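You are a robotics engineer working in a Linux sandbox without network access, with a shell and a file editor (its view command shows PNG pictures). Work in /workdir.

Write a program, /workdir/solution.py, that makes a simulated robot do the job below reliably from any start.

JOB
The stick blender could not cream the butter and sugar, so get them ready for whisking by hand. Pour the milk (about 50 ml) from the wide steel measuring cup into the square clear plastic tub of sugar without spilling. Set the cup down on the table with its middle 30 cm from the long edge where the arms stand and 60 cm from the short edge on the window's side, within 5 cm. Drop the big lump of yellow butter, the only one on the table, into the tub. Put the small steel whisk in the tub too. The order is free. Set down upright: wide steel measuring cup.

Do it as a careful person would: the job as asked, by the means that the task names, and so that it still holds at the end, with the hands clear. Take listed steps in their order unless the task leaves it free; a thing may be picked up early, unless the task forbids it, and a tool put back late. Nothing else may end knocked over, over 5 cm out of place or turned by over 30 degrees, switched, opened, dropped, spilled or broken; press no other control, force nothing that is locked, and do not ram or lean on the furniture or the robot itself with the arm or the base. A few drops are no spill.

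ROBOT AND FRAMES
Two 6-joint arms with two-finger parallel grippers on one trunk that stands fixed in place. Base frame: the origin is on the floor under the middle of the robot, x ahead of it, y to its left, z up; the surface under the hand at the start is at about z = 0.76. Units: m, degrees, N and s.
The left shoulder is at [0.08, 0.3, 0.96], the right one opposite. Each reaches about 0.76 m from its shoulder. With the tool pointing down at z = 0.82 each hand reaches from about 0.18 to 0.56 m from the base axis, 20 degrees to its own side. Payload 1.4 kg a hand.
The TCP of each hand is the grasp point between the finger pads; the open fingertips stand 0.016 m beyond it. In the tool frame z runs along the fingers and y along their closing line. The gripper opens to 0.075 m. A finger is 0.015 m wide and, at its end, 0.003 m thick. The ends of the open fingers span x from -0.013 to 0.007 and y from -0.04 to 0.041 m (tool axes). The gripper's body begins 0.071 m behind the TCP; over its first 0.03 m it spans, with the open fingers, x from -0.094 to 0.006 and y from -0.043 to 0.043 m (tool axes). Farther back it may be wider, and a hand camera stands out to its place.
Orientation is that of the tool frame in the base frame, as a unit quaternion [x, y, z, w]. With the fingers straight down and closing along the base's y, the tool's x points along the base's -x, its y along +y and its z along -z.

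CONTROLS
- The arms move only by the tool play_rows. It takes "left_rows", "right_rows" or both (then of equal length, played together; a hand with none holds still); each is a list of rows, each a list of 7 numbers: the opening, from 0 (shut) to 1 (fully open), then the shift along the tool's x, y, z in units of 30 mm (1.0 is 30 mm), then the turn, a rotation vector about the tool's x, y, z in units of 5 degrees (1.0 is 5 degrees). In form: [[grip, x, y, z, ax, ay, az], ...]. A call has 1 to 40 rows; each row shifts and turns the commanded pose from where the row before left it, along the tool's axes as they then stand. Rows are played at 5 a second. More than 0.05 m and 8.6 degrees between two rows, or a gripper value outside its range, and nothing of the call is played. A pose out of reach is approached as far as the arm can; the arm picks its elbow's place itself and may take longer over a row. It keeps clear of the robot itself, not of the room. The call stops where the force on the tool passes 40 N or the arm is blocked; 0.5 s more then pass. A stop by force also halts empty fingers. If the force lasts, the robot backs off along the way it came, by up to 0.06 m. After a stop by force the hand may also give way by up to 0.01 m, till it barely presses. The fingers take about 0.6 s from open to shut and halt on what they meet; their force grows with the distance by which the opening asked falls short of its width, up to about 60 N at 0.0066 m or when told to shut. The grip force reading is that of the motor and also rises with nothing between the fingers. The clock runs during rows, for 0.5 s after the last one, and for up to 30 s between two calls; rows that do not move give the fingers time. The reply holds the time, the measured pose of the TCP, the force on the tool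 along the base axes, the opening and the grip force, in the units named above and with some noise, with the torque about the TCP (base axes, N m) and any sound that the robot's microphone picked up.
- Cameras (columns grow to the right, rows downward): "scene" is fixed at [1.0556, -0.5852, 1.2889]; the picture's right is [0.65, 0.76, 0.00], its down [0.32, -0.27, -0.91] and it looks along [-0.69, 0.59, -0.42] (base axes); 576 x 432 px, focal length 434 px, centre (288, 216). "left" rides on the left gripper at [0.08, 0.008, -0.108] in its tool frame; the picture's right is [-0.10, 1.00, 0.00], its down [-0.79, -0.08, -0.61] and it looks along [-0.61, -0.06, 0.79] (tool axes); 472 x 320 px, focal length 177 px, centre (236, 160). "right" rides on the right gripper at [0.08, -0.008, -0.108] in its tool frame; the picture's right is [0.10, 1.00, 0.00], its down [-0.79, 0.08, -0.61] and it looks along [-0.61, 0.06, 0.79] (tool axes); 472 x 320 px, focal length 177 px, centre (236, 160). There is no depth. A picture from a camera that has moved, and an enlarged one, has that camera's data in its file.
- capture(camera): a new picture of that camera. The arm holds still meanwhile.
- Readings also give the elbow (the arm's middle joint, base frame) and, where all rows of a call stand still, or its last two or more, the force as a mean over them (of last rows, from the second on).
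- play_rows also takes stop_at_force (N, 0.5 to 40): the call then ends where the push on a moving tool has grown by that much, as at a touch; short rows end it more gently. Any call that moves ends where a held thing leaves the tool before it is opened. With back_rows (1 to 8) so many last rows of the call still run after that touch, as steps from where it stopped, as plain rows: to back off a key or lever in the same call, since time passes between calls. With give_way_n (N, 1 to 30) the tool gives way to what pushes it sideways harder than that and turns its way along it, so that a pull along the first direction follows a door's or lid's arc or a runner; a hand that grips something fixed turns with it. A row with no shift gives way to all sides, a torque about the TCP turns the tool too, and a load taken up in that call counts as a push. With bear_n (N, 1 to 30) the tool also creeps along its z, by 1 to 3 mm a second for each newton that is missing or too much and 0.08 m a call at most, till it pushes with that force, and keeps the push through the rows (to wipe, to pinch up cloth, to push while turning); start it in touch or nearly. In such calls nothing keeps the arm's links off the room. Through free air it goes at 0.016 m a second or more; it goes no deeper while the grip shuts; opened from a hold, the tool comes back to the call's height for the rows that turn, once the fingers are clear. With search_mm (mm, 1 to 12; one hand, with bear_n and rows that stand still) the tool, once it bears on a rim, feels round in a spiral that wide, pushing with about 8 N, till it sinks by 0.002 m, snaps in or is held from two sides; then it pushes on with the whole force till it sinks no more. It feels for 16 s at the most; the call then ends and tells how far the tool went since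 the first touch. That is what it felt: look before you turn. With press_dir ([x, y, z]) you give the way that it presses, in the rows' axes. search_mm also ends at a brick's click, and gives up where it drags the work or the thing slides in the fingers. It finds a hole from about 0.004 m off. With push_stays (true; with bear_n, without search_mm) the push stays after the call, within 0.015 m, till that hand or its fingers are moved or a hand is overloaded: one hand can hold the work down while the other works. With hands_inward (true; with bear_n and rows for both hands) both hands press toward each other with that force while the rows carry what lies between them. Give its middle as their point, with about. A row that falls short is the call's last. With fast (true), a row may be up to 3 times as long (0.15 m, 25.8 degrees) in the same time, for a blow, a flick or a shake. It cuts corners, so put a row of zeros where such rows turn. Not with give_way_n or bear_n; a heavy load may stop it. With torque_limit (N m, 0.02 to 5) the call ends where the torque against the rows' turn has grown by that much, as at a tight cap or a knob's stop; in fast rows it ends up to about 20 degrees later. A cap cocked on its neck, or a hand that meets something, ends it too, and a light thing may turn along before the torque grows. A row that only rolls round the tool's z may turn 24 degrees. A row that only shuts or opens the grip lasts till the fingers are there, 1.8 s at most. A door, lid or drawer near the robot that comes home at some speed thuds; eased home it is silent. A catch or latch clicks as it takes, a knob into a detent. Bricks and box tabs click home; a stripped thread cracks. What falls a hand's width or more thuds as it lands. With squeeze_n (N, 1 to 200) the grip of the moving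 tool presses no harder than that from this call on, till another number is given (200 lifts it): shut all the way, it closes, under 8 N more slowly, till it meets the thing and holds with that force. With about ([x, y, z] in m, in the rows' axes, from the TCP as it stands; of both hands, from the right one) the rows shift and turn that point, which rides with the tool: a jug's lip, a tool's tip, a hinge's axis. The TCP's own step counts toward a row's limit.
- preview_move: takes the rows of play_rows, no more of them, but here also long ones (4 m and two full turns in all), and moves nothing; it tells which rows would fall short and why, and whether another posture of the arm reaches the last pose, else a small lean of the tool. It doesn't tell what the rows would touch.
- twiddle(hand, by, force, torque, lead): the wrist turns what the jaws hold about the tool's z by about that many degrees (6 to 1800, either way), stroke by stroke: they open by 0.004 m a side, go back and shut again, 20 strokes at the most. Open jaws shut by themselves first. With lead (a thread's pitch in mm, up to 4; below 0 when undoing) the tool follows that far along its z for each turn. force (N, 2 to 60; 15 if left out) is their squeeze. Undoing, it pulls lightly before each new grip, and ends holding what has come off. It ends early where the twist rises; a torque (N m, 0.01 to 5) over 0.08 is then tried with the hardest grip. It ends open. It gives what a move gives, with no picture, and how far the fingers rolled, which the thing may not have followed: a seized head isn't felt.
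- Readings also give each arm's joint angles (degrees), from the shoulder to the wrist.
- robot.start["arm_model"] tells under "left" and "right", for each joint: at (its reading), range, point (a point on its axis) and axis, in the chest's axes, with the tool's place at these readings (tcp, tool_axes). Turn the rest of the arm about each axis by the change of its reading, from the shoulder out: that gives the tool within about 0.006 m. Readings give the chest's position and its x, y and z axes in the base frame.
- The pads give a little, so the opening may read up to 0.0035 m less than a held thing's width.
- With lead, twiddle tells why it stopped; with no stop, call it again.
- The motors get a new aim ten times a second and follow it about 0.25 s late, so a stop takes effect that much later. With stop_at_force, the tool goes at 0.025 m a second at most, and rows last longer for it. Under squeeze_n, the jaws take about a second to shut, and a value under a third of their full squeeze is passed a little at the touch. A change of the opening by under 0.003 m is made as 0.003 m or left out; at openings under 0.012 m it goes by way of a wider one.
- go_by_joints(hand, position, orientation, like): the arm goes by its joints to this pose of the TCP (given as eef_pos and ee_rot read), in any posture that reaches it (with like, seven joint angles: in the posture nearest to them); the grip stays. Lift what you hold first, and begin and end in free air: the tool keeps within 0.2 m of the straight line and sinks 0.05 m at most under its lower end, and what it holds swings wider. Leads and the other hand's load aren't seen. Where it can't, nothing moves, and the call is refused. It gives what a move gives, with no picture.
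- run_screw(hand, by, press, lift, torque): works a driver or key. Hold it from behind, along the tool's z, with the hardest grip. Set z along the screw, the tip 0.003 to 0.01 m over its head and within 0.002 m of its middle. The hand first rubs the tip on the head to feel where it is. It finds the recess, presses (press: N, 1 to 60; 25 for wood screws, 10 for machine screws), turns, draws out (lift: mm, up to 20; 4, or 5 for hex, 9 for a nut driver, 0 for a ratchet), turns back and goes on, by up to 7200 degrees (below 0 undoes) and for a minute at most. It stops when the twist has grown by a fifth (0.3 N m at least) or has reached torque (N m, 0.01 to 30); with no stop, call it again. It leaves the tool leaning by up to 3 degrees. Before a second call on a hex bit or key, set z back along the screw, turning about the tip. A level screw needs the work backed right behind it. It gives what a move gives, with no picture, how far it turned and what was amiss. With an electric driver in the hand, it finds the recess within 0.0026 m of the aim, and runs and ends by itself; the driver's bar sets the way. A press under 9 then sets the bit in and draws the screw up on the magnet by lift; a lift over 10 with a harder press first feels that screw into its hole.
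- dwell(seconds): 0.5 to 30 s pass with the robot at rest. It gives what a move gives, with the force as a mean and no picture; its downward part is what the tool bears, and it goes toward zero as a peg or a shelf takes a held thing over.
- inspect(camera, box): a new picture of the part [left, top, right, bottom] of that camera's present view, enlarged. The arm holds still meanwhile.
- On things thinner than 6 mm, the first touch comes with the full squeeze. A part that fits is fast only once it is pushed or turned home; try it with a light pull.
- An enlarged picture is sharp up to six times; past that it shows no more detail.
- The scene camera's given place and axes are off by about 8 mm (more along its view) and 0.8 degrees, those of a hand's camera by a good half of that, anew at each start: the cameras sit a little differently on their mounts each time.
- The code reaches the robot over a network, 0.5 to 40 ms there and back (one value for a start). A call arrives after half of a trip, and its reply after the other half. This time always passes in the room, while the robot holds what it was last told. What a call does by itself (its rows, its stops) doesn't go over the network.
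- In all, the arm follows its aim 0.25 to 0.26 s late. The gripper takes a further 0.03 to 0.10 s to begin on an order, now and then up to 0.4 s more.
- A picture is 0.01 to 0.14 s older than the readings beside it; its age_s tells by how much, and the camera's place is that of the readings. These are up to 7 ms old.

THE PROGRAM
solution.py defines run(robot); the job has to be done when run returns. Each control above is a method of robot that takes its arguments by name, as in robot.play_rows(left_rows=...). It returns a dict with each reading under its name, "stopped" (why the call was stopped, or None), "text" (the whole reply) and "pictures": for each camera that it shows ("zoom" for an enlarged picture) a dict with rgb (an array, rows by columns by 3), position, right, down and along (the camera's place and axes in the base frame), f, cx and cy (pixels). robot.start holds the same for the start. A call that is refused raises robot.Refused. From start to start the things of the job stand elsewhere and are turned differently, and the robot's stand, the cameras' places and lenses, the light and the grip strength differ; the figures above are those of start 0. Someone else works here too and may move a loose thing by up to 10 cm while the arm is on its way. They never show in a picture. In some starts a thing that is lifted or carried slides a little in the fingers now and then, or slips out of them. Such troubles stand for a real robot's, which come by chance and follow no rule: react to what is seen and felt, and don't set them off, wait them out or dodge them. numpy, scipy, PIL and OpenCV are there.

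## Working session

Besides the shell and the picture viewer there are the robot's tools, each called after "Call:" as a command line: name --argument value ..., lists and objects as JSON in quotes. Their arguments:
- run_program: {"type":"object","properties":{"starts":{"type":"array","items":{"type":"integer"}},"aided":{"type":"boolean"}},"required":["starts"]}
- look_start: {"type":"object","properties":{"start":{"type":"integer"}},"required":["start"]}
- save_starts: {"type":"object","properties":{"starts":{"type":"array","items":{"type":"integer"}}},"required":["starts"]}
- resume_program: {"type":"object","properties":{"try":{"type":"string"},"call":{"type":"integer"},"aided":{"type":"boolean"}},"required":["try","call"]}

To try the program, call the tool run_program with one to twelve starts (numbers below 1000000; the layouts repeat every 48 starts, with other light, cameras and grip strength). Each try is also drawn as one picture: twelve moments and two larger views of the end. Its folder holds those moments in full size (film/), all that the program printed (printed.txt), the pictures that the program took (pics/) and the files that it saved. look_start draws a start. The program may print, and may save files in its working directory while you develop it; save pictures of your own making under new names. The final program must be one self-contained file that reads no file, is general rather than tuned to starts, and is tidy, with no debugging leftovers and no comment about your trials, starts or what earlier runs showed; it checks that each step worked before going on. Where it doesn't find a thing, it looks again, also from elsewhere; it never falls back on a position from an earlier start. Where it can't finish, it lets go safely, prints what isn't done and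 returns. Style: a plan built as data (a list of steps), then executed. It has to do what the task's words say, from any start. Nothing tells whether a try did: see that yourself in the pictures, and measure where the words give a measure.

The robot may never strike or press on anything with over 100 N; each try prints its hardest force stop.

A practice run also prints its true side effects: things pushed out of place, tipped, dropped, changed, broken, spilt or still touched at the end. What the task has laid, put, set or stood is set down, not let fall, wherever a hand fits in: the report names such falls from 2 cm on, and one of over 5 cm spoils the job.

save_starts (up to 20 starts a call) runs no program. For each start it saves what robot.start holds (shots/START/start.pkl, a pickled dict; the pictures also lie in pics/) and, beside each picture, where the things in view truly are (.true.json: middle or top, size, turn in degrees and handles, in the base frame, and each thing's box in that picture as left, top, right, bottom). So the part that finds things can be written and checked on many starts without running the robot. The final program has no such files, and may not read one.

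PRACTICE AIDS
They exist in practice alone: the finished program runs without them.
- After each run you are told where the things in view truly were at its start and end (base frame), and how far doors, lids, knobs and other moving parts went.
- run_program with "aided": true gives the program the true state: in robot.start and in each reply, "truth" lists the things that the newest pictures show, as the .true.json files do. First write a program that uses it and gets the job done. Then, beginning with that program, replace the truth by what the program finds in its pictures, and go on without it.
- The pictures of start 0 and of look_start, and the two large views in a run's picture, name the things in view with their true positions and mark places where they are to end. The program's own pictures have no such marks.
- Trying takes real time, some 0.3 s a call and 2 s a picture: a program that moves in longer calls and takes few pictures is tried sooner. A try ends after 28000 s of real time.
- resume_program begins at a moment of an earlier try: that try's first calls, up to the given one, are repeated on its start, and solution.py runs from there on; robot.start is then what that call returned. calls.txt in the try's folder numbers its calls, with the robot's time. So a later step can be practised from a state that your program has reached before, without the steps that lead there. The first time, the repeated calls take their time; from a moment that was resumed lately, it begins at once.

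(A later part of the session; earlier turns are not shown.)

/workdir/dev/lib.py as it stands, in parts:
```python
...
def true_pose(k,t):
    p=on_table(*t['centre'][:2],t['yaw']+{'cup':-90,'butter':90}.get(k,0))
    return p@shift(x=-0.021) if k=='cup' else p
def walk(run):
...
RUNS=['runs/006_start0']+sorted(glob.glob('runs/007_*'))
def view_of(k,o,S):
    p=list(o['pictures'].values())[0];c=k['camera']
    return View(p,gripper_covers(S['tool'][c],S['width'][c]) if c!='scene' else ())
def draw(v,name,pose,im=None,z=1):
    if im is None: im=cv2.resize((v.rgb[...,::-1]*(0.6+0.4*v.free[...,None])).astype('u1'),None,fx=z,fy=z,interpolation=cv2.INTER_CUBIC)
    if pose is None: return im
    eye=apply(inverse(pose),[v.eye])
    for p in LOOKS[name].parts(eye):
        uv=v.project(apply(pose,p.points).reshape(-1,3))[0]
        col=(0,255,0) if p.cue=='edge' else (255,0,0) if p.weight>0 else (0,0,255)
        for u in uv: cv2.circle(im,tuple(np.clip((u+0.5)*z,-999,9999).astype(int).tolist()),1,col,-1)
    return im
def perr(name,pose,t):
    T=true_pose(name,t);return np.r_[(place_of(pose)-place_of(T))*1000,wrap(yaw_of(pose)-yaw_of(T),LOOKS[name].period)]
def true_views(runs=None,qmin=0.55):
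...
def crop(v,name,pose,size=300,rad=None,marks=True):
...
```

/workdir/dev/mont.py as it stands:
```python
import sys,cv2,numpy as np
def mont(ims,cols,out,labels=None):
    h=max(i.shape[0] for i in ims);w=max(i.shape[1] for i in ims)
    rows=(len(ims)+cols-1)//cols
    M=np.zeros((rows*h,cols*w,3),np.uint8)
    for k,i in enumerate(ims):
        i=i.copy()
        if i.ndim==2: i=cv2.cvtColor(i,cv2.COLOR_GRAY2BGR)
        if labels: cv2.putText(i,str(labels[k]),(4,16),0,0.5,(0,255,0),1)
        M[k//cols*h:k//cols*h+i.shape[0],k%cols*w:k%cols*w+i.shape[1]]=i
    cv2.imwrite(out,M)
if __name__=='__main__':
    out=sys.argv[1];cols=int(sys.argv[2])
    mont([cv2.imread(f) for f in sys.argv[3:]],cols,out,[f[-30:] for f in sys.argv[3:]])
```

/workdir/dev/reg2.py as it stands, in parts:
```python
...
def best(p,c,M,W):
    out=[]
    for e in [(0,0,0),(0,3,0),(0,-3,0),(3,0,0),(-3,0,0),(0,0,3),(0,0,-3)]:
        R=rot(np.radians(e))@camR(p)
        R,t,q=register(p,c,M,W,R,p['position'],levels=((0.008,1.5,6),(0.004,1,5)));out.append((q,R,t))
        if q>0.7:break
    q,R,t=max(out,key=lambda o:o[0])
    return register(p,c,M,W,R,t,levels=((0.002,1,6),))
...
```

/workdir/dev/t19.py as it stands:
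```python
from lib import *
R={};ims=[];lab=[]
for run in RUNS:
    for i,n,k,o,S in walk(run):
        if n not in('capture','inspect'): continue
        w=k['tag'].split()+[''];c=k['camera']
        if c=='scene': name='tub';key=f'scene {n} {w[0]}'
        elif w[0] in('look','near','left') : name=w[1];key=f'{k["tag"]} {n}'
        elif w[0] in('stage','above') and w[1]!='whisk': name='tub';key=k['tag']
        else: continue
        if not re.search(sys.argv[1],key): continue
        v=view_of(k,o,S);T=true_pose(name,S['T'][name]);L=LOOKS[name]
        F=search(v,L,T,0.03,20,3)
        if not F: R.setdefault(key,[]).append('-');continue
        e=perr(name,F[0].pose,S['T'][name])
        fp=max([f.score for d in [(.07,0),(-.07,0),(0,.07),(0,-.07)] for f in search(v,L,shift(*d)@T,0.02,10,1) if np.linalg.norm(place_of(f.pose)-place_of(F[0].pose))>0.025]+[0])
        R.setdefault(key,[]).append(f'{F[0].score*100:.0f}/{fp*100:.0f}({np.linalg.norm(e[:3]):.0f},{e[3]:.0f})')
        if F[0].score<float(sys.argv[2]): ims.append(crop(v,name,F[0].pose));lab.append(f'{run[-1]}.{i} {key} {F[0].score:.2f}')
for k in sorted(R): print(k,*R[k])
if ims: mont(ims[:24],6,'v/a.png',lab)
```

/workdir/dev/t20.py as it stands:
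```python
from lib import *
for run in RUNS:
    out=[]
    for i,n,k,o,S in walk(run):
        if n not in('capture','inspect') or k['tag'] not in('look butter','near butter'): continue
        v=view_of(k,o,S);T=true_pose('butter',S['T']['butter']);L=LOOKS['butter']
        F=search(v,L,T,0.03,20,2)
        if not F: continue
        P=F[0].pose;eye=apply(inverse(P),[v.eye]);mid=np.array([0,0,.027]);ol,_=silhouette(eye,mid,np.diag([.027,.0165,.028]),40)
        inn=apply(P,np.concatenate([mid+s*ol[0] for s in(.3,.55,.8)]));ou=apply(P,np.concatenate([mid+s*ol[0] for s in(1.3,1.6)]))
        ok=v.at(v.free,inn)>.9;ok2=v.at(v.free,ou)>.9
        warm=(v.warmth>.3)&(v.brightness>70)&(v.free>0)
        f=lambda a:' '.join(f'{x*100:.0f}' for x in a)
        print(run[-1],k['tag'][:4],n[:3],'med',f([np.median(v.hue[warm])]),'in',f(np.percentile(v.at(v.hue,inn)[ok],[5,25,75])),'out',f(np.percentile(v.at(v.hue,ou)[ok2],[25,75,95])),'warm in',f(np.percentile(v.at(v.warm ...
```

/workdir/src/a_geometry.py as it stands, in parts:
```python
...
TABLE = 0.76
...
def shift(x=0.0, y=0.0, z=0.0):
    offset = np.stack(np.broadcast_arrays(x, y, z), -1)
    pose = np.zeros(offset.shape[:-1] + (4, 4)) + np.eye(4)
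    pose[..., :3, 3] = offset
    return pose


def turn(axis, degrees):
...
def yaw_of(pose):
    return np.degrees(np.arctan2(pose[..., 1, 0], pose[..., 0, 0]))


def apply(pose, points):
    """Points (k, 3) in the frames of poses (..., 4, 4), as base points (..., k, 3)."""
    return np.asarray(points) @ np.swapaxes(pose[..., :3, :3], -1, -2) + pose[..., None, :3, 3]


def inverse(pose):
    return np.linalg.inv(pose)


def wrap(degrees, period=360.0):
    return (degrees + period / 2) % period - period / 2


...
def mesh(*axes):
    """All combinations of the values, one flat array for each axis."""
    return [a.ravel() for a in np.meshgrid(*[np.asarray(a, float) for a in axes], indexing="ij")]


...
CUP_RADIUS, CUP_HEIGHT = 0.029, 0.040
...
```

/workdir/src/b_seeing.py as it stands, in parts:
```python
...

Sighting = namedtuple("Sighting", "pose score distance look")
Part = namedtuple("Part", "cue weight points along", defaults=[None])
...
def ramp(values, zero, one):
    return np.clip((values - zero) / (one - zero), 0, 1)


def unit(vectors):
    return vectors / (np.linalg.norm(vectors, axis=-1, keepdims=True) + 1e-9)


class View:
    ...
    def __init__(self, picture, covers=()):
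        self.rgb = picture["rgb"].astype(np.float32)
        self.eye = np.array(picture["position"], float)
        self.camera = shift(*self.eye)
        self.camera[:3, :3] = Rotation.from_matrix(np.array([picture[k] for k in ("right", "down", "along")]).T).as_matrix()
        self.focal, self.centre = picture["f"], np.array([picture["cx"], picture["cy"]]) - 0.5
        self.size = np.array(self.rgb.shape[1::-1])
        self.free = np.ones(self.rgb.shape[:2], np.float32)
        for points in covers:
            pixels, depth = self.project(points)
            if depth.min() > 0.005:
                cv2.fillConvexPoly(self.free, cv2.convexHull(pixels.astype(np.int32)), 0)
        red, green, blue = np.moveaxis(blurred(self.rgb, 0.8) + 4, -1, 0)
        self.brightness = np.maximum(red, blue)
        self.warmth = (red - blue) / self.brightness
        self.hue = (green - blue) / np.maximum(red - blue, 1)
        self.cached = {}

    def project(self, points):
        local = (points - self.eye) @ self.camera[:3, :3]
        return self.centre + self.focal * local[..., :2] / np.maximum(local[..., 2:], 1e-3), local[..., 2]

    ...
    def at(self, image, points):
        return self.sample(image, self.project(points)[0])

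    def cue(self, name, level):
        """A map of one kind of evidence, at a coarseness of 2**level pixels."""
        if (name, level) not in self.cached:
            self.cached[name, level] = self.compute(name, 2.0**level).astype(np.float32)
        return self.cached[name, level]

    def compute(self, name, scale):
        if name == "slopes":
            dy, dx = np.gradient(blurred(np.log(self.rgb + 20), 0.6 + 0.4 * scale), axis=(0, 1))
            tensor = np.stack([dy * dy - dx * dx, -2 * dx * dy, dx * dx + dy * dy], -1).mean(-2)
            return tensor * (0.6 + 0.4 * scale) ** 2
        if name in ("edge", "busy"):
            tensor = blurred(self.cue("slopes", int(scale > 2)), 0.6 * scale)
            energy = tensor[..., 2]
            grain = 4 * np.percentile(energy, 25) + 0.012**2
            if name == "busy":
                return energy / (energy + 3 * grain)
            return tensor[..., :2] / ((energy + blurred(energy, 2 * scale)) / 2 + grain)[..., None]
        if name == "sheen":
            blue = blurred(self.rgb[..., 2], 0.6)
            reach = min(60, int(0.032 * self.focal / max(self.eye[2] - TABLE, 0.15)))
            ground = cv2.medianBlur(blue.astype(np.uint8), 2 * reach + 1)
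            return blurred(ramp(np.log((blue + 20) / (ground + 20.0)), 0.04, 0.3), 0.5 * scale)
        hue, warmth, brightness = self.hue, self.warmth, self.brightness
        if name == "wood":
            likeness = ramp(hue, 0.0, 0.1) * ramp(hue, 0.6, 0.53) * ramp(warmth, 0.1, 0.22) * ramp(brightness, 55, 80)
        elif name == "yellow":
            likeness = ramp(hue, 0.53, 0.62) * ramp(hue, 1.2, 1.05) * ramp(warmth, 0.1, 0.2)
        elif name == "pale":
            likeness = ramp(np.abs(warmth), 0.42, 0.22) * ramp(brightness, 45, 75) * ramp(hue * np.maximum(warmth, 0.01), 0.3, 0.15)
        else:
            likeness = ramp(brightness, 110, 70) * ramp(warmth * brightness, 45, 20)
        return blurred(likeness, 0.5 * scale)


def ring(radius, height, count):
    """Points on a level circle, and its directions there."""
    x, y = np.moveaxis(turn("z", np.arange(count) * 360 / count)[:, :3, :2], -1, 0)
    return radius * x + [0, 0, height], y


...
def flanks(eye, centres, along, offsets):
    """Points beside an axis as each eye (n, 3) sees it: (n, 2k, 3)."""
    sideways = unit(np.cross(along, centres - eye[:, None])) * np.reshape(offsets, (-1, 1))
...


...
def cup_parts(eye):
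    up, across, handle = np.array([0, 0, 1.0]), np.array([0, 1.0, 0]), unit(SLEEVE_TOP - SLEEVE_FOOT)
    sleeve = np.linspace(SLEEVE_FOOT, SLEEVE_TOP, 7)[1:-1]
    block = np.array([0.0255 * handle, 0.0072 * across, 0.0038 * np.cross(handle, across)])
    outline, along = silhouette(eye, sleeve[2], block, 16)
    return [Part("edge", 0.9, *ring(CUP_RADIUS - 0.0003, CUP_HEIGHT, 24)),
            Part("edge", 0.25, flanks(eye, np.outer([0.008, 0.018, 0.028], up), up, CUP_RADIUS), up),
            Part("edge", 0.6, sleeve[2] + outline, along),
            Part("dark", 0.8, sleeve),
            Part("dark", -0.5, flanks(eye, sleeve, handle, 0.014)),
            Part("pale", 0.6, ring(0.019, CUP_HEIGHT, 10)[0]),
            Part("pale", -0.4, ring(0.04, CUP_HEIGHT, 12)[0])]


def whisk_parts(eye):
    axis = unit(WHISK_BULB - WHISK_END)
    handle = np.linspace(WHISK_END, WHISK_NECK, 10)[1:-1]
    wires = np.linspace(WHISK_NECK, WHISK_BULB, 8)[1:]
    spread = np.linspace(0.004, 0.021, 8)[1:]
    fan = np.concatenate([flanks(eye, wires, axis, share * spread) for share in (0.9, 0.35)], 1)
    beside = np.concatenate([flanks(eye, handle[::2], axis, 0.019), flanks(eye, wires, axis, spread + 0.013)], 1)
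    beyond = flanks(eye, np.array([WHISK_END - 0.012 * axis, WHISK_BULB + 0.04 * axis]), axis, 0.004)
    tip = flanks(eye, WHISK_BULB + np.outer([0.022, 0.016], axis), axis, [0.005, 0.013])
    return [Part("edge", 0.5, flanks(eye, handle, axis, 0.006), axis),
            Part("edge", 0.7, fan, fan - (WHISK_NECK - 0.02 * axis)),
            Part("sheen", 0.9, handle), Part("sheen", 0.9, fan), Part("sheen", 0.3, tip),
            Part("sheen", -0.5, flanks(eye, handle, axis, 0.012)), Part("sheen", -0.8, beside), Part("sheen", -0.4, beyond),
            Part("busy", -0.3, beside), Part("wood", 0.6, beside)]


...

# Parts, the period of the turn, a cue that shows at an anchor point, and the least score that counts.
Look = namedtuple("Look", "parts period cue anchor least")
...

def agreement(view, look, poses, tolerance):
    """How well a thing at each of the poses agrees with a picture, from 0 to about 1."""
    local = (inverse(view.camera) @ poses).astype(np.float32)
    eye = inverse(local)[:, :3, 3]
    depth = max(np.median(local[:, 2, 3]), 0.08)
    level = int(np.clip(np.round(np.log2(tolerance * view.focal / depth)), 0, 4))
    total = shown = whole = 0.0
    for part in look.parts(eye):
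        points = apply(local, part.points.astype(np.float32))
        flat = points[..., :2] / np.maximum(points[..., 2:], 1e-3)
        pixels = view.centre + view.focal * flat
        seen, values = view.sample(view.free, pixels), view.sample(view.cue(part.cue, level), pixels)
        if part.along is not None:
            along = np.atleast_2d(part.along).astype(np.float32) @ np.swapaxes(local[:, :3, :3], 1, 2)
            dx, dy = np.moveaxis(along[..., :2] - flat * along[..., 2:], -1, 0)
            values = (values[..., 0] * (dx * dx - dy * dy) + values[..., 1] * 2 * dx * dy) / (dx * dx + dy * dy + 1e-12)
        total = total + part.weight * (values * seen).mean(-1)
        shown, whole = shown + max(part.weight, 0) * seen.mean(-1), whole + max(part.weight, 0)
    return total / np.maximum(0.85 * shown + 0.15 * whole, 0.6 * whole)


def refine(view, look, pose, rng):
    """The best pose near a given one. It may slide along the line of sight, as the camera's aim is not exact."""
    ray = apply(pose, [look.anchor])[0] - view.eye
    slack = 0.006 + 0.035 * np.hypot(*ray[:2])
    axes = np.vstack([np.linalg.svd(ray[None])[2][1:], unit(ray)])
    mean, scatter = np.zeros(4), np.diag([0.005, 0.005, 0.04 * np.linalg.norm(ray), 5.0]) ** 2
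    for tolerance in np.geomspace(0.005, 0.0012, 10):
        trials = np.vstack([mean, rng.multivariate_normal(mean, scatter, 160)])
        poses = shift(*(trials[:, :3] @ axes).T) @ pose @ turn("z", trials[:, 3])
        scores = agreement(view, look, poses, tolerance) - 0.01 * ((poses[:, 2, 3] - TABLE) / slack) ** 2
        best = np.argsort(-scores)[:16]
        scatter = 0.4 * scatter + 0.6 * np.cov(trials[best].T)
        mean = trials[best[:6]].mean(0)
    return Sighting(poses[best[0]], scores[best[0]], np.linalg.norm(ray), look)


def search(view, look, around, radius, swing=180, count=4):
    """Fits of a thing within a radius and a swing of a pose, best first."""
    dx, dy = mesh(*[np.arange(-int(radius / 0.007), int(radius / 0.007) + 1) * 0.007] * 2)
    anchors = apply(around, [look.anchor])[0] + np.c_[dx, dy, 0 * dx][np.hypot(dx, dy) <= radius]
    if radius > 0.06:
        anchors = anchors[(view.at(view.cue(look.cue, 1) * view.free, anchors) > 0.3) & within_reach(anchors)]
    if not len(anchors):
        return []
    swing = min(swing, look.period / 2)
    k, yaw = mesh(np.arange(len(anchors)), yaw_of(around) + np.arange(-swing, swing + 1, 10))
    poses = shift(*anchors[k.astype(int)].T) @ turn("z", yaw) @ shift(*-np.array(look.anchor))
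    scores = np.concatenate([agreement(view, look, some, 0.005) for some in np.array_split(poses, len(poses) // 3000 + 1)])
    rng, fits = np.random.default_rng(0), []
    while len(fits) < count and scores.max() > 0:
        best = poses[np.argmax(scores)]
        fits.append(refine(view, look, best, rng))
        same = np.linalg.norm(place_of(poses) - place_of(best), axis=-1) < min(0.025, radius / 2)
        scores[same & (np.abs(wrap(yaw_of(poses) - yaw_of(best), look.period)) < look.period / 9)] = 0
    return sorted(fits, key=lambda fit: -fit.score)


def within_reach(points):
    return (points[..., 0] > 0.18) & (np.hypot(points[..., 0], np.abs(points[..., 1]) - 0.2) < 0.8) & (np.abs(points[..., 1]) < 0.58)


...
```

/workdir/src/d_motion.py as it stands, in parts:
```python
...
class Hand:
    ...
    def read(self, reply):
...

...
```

View /workdir/v/a.png

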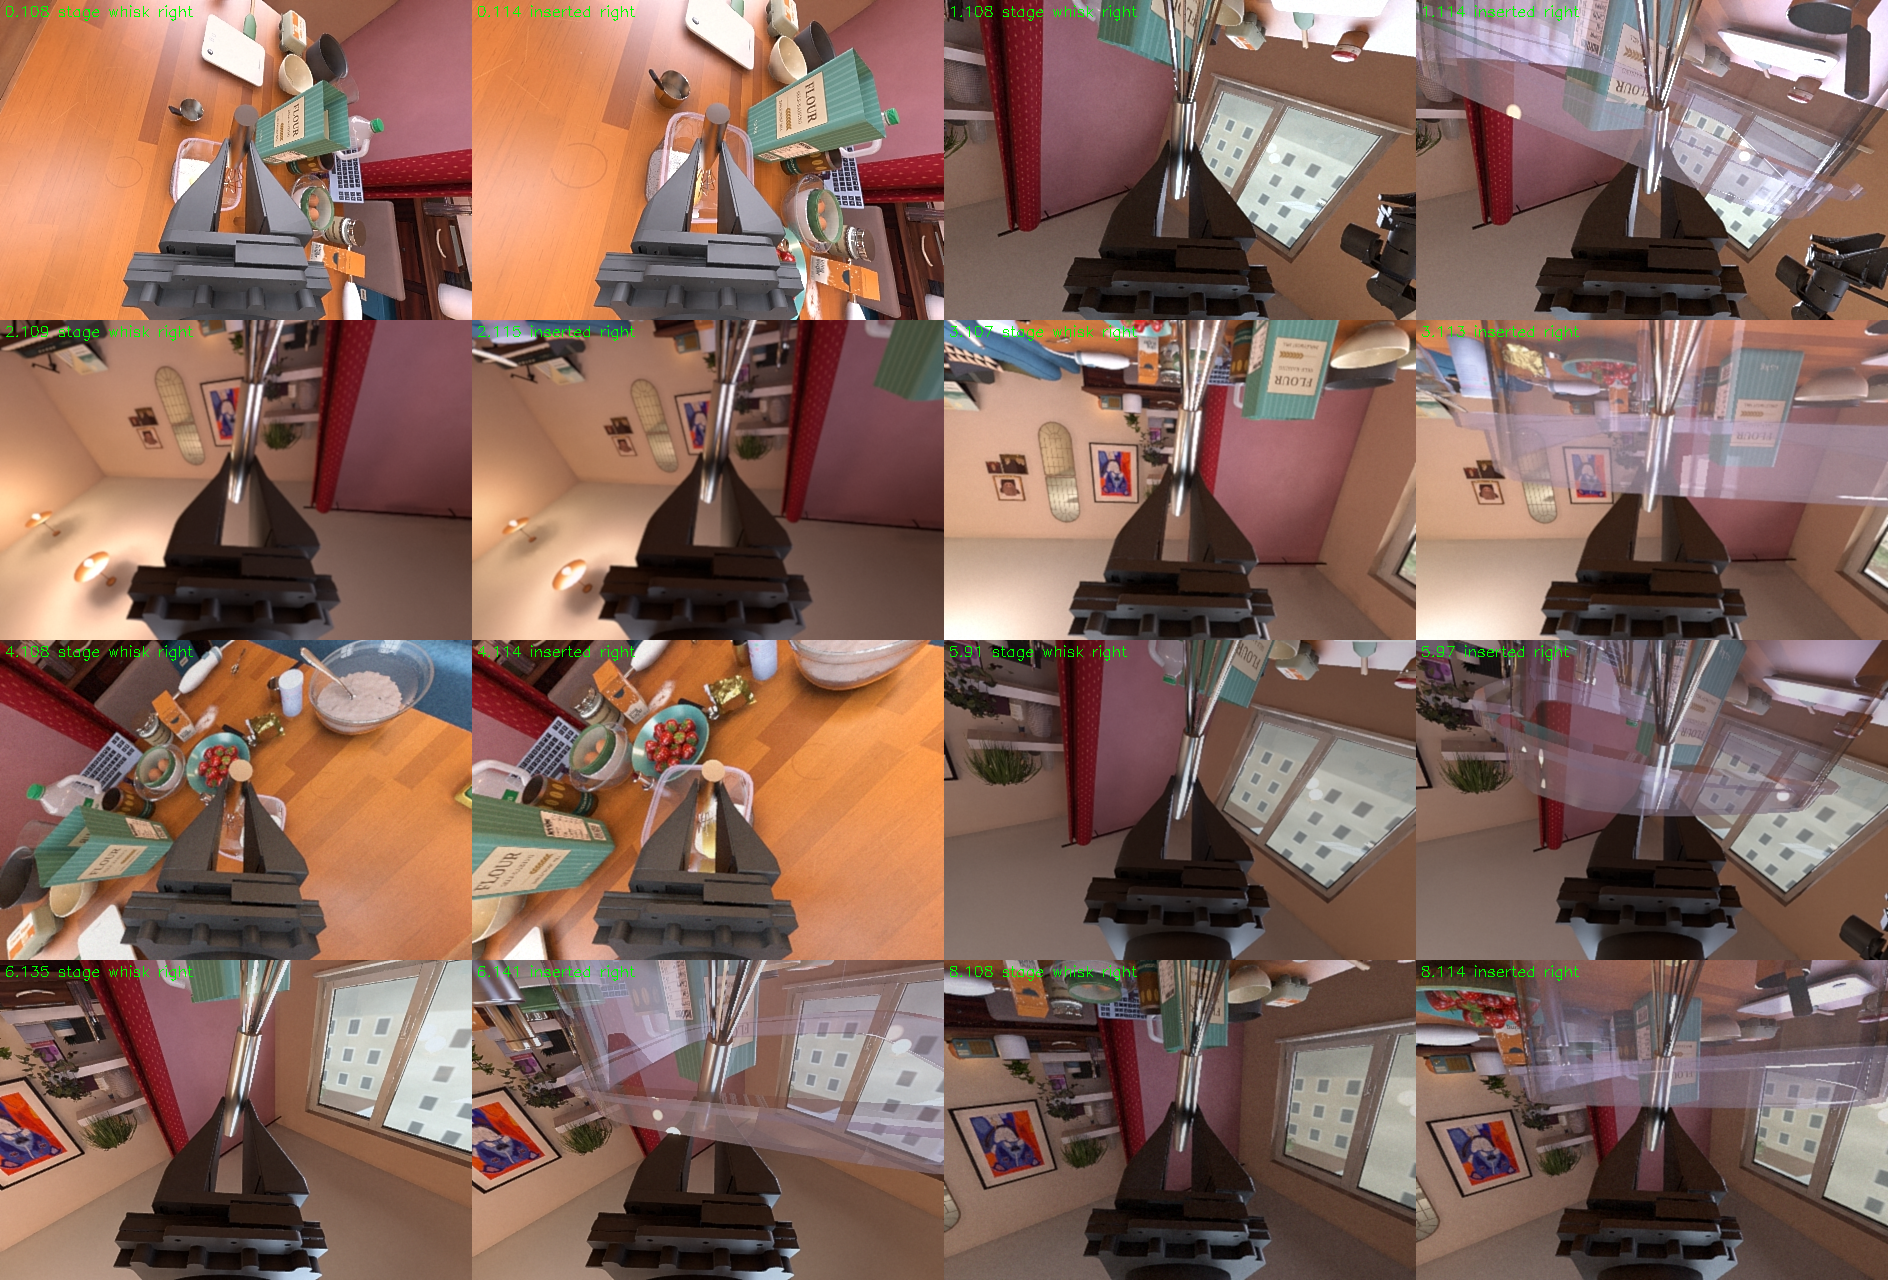

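```bash
cd /workdir && python3 - <<'E'
import re
p='src/b_seeing.py';s=open(p).read()
s=s.replace('''            likeness = ramp(hue, 0.53, 0.62) * ramp(hue, 1.2, 1.05) * ramp(warmth, 0.1, 0.2)
''','''            wood = np.clip(np.median(np.r_[0.37, hue[(warmth > 0.3) & (brightness > 70)]]), 0.33, 0.42)
            likeness = ramp(hue, wood + 0.09, wood + 0.17) * ramp(hue, 1.2, 1.05) * ramp(warmth, 0.08, 0.18)
''')
s=s.replace('''        for points in covers:
            pixels, depth = self.project(points)
            if depth.min() > 0.005:
                cv2.fillConvexPoly(self.free, cv2.convexHull(pixels.astype(np.int32)), 0)
''','''        for points in covers:
            self.cover(points)
''')
s=s.replace('''    def project(self, points):
''','''    def cover(self, points):
        pixels, depth = self.project(points)
        if depth.min() > 0.005:
            cv2.fillConvexPoly(self.free, cv2.convexHull(pixels.astype(np.int32)), 0)

    def project(self, points):
''')
s=s.replace('''def refine(view, look, pose, rng):
''','''def refine(view, look, pose, yaw, swing, rng):
''')
s=s.replace('''        scores = agreement(view, look, poses, tolerance) - 0.01 * ((poses[:, 2, 3] - TABLE) / slack) ** 2
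''','''        scores = (agreement(view, look, poses, tolerance) - 0.01 * ((poses[:, 2, 3] - pose[2, 3]) / slack) ** 2
                  - 0.02 * (wrap(yaw_of(poses) - yaw) / swing) ** 2 * (swing < 45))
''')
s=s.replace('''    swing = min(swing, look.period / 2)
    k, yaw = mesh(np.arange(len(anchors)), yaw_of(around) + np.arange(-swing, swing + 1, 10))
''','''    steps = min(swing, look.period / 2) // 10
    k, yaw = mesh(np.arange(len(anchors)), yaw_of(around) + 10 * np.arange(-steps, steps + 1))
''')
s=s.replace("fits.append(refine(view, look, best, rng))","fits.append(refine(view, look, best, yaw_of(around), swing, rng))")
open(p,'w').write(s)
E
python3 dev/t19.py "(look|near) butter" 0.5
cat > dev/t22.py <<'E'
from lib import *
# open-loop errors of the held thing and end state
for run in RUNS:
    hold={};T0={}
    for i,n,k,o,S in walk(run):
        if n not in('capture','inspect'): continue
        w=k['tag'].split()+[''];c=k['camera']
        if w[0]=='shut':
            t=S['T'][w[1]];cur=(w[1],c,apply(inverse(S['tool'][c]),[t['centre']])[0])
        if c=='scene' and n=='capture' and w[0] in('drop','pour','stage') :
            name,side,loc=cur;e=(np.array(S['T'][name]['centre'])-apply(S['tool'][side],[loc])[0])*1000
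            if w[0]=='stage': print(run[-1],name,side,e,end=' | ')
        if c=='scene' and n=='capture' and w[0]=='end':
            t=S['T'];print('\n    END whisk',(np.subtract(t['whisk']['centre'],t['tub']['centre'])*1000),t['whisk']['centre'][2],t['whisk']['tilt'],'butter',(np.subtract(t['butter']['centre'],t['tub']['centre'])*1000))
E
python3 dev/t22.py
```

```text
look butter capture 93/5(8,-9) 99/17(10,-2) 94/5(12,-8) 92/7(18,8) 100/2(11,8) 97/77(16,-11) 79/55(5,-15) 97/5(22,6) 98/8(18,-7) 98/12(15,11)
look butter inspect 94/6(4,-10) 101/3(10,2) 97/6(12,-9) 91/8(18,5) 99/5(11,9) 94/69(18,-10) 90/38(9,-12) 102/14(23,5) 96/7(17,-5) 99/10(14,11)
near butter capture 90/7(1,-8) 100/6(14,4) 91/9(17,-8) 89/9(11,-8) 96/2(14,11) 88/6(17,-11) 87/8(7,-5) 80/62(11,5) 88/13(10,-7) 92/13(9,14)
0 butter right [2.6 1.3 1. ] | 0 cup right [4.3 3.  2.6] | 0 whisk right [ 3.9 -6.4 -3.6] | 
    END whisk [-28. -20.  55.] 0.886 89 butter [ 23. -15. -39.]
1 butter right [ -3.8 -18.  -19.2] | 1 cup right [ 2.   5.2 -7.4] | 1 whisk right [  2.8  -6.1 -13.2] | 
    END whisk [ 7. 18. 44.] 0.875 52 butter [-20.  -2. -37.]
2 butter right [1.9 0.9 3. ] | 2 cup right [-0.9  1.1  3.6] | 2 whisk right [10.8  0.7  1.2] | 
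    END whisk [  6. -23.  27.] 0.858 110 butter [ 12. -23. -34.]
3 butter right [ 0.9 -1.   3.3] | 3 cup left [ 1.2  0.4 -3.5] | 3 whisk right [ -1.8  -3.8 -11.1] | 
    END whisk [ 21. -19.  41.] 0.872 73 butter [ 19. -18. -36.]
4 butter right [-4.2  1.6  2.9] | 4 cup right [-0.2  2.3  3.2] | 4 whisk right [ 0.3 -1.7  0.6] | 
    END whisk [-17.  -2.  35.] 0.866 75 butter [-11.  17. -34.]
5 butter left [-0.8 -1.3 -3.6] | 5 cup right [-1.8  4.9  4.6] | 5 whisk right [-1.2  0.5 -3.1] | 
    END whisk [ 7. 26. 45.] 0.876 88 butter [-11.   3. -38.]
6 butter right [ 3.4  2.  -1.9] | 6 cup right [-4.   4.7  8. ] | 6 whisk right [ 4.4  2.9 -5.5] | 
    END whisk [18.  0. 34.] 0.865 62 butter [ 22.  -1. -28.]
7 butter right [ 5.4  9.5 -4.1] | 7 cup right [1.6 7.1 2.9] | 8 butter right [10.9 -0.9 -4.8] | 8 cup right [ 2.8 10.7  5.8] | 8 whisk right [-1.5 -5.1 -6.9] | 
    END whisk [20. -4. 34.] 0.865 60 butter [ 24.  11. -24.]
```

```bash
cd /workdir && python3 - <<'E'
p='src/b_seeing.py';s=open(p).read()
s=s.replace('Sighting = namedtuple("Sighting", "pose score distance look")','Sighting = namedtuple("Sighting", "pose score eye look")')
a=s.index("# Parts, the period of the turn");b=s.index("def agreement")
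s=s[:a]+'''# Parts, the period of the turn, a cue that shows at an anchor point, a ball round it all,
# and the least score that counts.
Look = namedtuple("Look", "parts period cue anchor middle radius least")
LOOKS = {
    "tub": [Look(tub_parts, 90, "pale", (0, 0, 0.02), (0, 0, 0.08), 0.125, 0.5)],
    "butter": [Look(butter_parts, 180, "yellow", (0, 0, 0.027), (0, 0, 0.027), 0.065, 0.7),
               Look(lying_butter_parts, 90, "yellow", (0, 0, 0.017), (0, 0, 0.017), 0.065, 0.7)],
    "cup": [Look(cup_parts, 360, "dark", (0.053, 0, 0.074), (0.015, 0, 0.045), 0.08, 0.52)],
    "whisk": [Look(whisk_parts, 360, "sheen", (-0.03, 0, 0.014), (0, 0, 0.012), 0.14, 0.55)],
}


'''+s[b:]
s=s.replace("return Sighting(poses[best[0]], scores[best[0]], np.linalg.norm(ray), look)","return Sighting(poses[best[0]], scores[best[0]], view.eye, look)")
s=s.replace('''    if radius > 0.06:
        anchors = anchors[(view.at(view.cue(look.cue, 1) * view.free, anchors) > 0.3) & within_reach(anchors)]
''','''    if radius > 0.06:
        anchors = anchors[(view.at(view.cue(look.cue, 1) * view.free, anchors) > 0.3) & within_reach(anchors)]
''')
s=s.replace('''def within_reach(points):''','''def grounded(sighting):
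    """The pose at which the line of sight puts a thing on the table."""
    ray = apply(sighting.pose, [sighting.look.middle])[0] - sighting.eye
    return shift(*ray * (TABLE - sighting.pose[2, 3]) / min(ray[2], -0.05)) @ sighting.pose


def within_reach(points):''')
open(p,'w').write(s)
p='dev/lib.py';s=open(p).read()
s=s.replace("LOOKS[name].parts","LOOKS[name][0].parts").replace("LOOKS[name].period","LOOKS[name][0].period")
open(p,'w').write(s)
for p in('dev/t19.py','dev/t20.py'):
    s=open(p).read().replace("L=LOOKS[name]","L=LOOKS[name][0]").replace("LOOKS['butter']","LOOKS['butter'][0]");open(p,'w').write(s)
E
cat > dev/t23.py <<'E'
from lib import *
ims=[];lab=[]
for run in RUNS:
    for i,n,k,o,S in walk(run):
        if n in('capture','inspect') and re.search(sys.argv[1],k['tag']+' '+n) and k['camera']!='scene':
            name=k['tag'].split()[1];v=view_of(k,o,S);T=true_pose(name,S['T'][name]);F=search(v,LOOKS[name][0],T,0.03,8,3)
            if F: ims.append(crop(v,name,F[0].pose,marks=int(sys.argv[2])));lab.append(f'{run[-1]}.{i} {k["tag"]} {F[0].score:.2f}')
mont(ims[:30],6,'v/a.png',lab)
E
python3 dev/t23.py "look cup inspect|near cup|left cup" 0
```

```text
(no output)
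```

View /workdir/v/a.png

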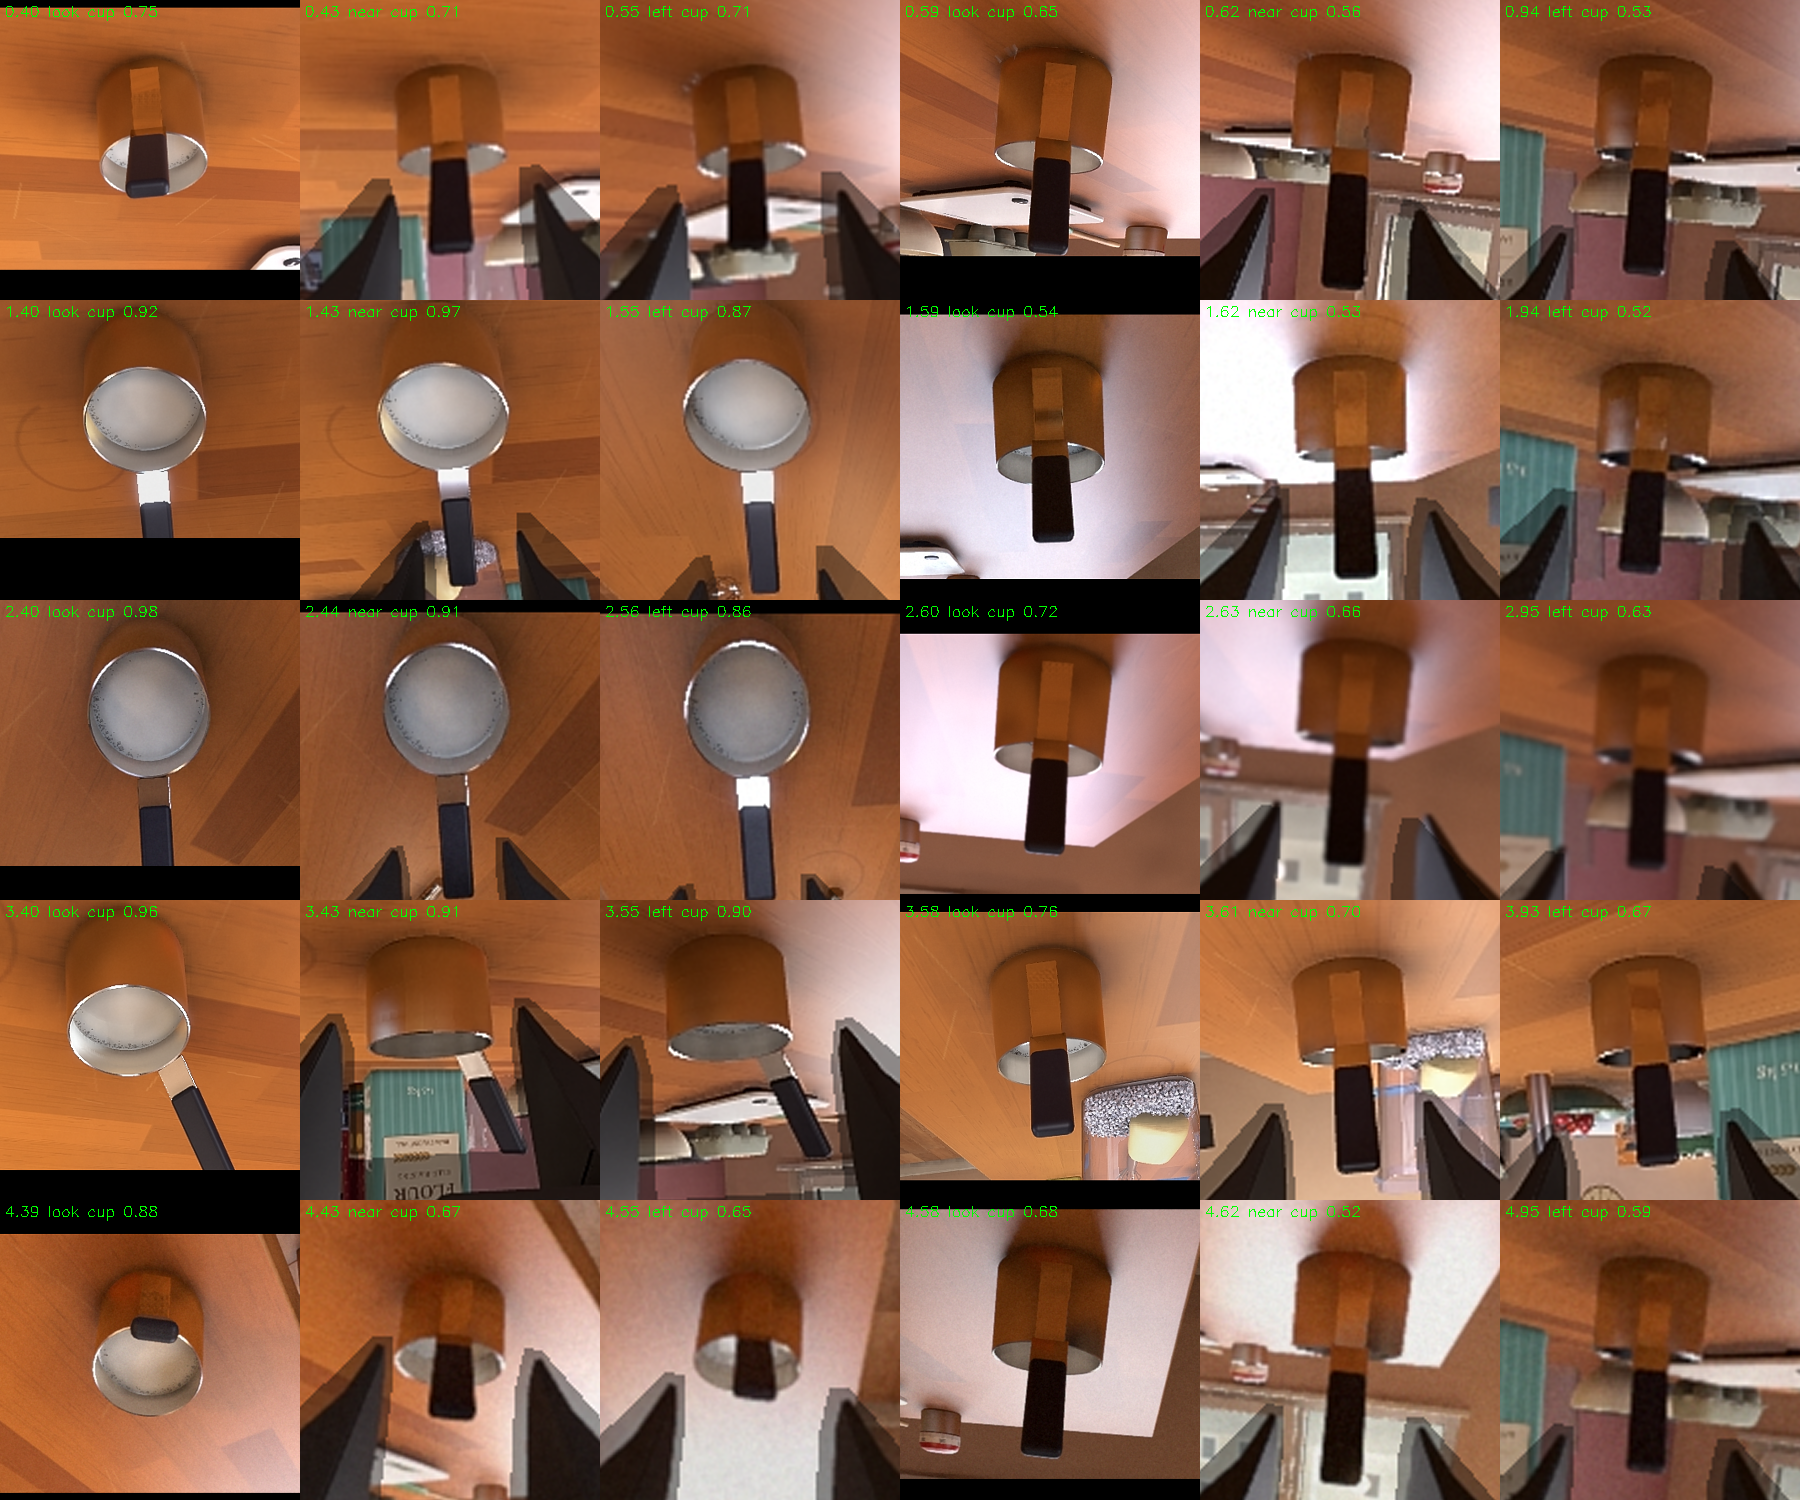

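```bash
cd /workdir && python3 - <<'E'
p='src/b_seeing.py';s=open(p).read()
a=s.index("    return [Part(\"edge\", 0.9, *ring(CUP_RADIUS");b=s.index("def whisk_parts")
s=s[:a]+'''    steep = ramp(np.median(unit(eye - CUP_HEIGHT * up)[:, 2]), 0.2, 0.6)
    foot = turn("z", np.degrees(np.arctan2(eye[:, 1:2], eye[:, :1])) + np.linspace(-60, 60, 7))
    return [Part("edge", 0.6 + 0.3 * steep, *ring(CUP_RADIUS - 0.0003, CUP_HEIGHT, 24)),
            Part("edge", 0.5 - 0.3 * steep, flanks(eye, np.outer([0.01, 0.02, 0.03], up), up, CUP_RADIUS), up),
            Part("edge", 0.25 - 0.2 * steep, (CUP_RADIUS - 0.001) * foot[..., :3, 0], foot[..., :3, 1]),
            Part("edge", 0.6, sleeve[2] + outline, along),
            Part("dark", 0.8, sleeve),
            Part("dark", -0.5, flanks(eye, sleeve, handle, 0.014)),
            Part("pale", 0.6 * steep, ring(0.019, CUP_HEIGHT, 10)[0]),
            Part("pale", -0.4 * steep, ring(0.04, CUP_HEIGHT, 12)[0])]


'''+s[b:]
open(p,'w').write(s)
E
sed -i 's/F=search(v,L,T,0.03,20,3)/F=search(v,L,T,0.03,8 if w[0] in("near","left") else 20,3)/' dev/t19.py
python3 dev/t19.py "(look|near|left) (cup|whisk)" 0.5
```

```text
left cup capture 80/30(3,-0) 79/45(11,-1) 87/13(17,-3) 71/30(35,1) 86/15(5,-3) 86/28(12,1) 95/23(5,0) 90/37(3,-1) 66/41(8,1) 83/33(4,1) 80/36(17,2) 62/24(14,-9) 79/37(3,2) 80/13(11,-3) 76/34(27,2) 77/22(8,-3) 76/48(27,-1)
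left whisk capture 82/78(10,-1) 77/70(14,-4)
look cup capture 77/11(14,-1) 75/16(13,2) 87/12(16,-3) 73/44(11,-4) 96/15(6,-3) 84/60(12,2) 93/21(2,-1) 80/27(7,3) 82/14(5,-2) 82/20(6,1) 79/54(17,3) 89/15(13,-5) 80/17(10,4) 91/15(10,-2) 74/18(29,4) 97/12(10,-3) 78/49(22,-3)
look cup inspect 75/15(13,-1) 73/22(13,2) 92/18(17,2) 65/26(10,-5) 98/18(4,-4) 85/64(10,2) 97/24(2,-1) 79/67(3,2) 87/21(4,-2) 79/21(3,-1) 74/45(16,5) 95/19(14,-7) 83/22(11,5) 93/14(7,-1) 68/26(31,4) 99/17(8,-2) 70/56(18,-2)
look whisk capture 66/15(2,0) 78/64(15,4) 83/80(4,2) 81/73(7,-0) 80/70(20,2) 79/33(18,-2) 82/77(3,-1) 81/73(12,-1) 78/75(21,3) 80/24(19,-3) 80/71(13,-6) 65/57(6,2)
look whisk inspect 78/69(4,1) 81/20(11,5) 84/79(9,2) 81/70(7,-3) 78/72(16,3) 82/35(19,-3) 84/80(12,-4) 85/69(8,-2) 77/65(18,3) 89/69(16,-6) 83/67(20,-5) 67/56(13,5)
near cup capture 78/59(11,-4) 80/39(12,3) 97/41(13,-0) 74/46(9,-4) 92/21(4,-4) 85/53(9,2) 96/33(2,-1) 88/55(7,-3) 68/29(7,-1) 81/51(4,-0) 81/52(14,2) 91/25(9,-3) 75/53(7,1) 78/10(13,-4) 77/55(24,5) 92/22(9,-2) 82/42(20,-3)
near whisk capture 61/54(4,-1) 63/58(10,5) 69/55(18,2) 76/57(11,-2) 58/48(25,4) 77/29(7,1) 84/80(8,-1) 77/69(2,1) 60/55(43,8) 86/71(8,-6) 73/59(15,-5) 60/46(15,1)
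```

```bash
cd /workdir && python3 dev/t23.py "look whisk inspect|near whisk" 2
```

```text
(no output)
```

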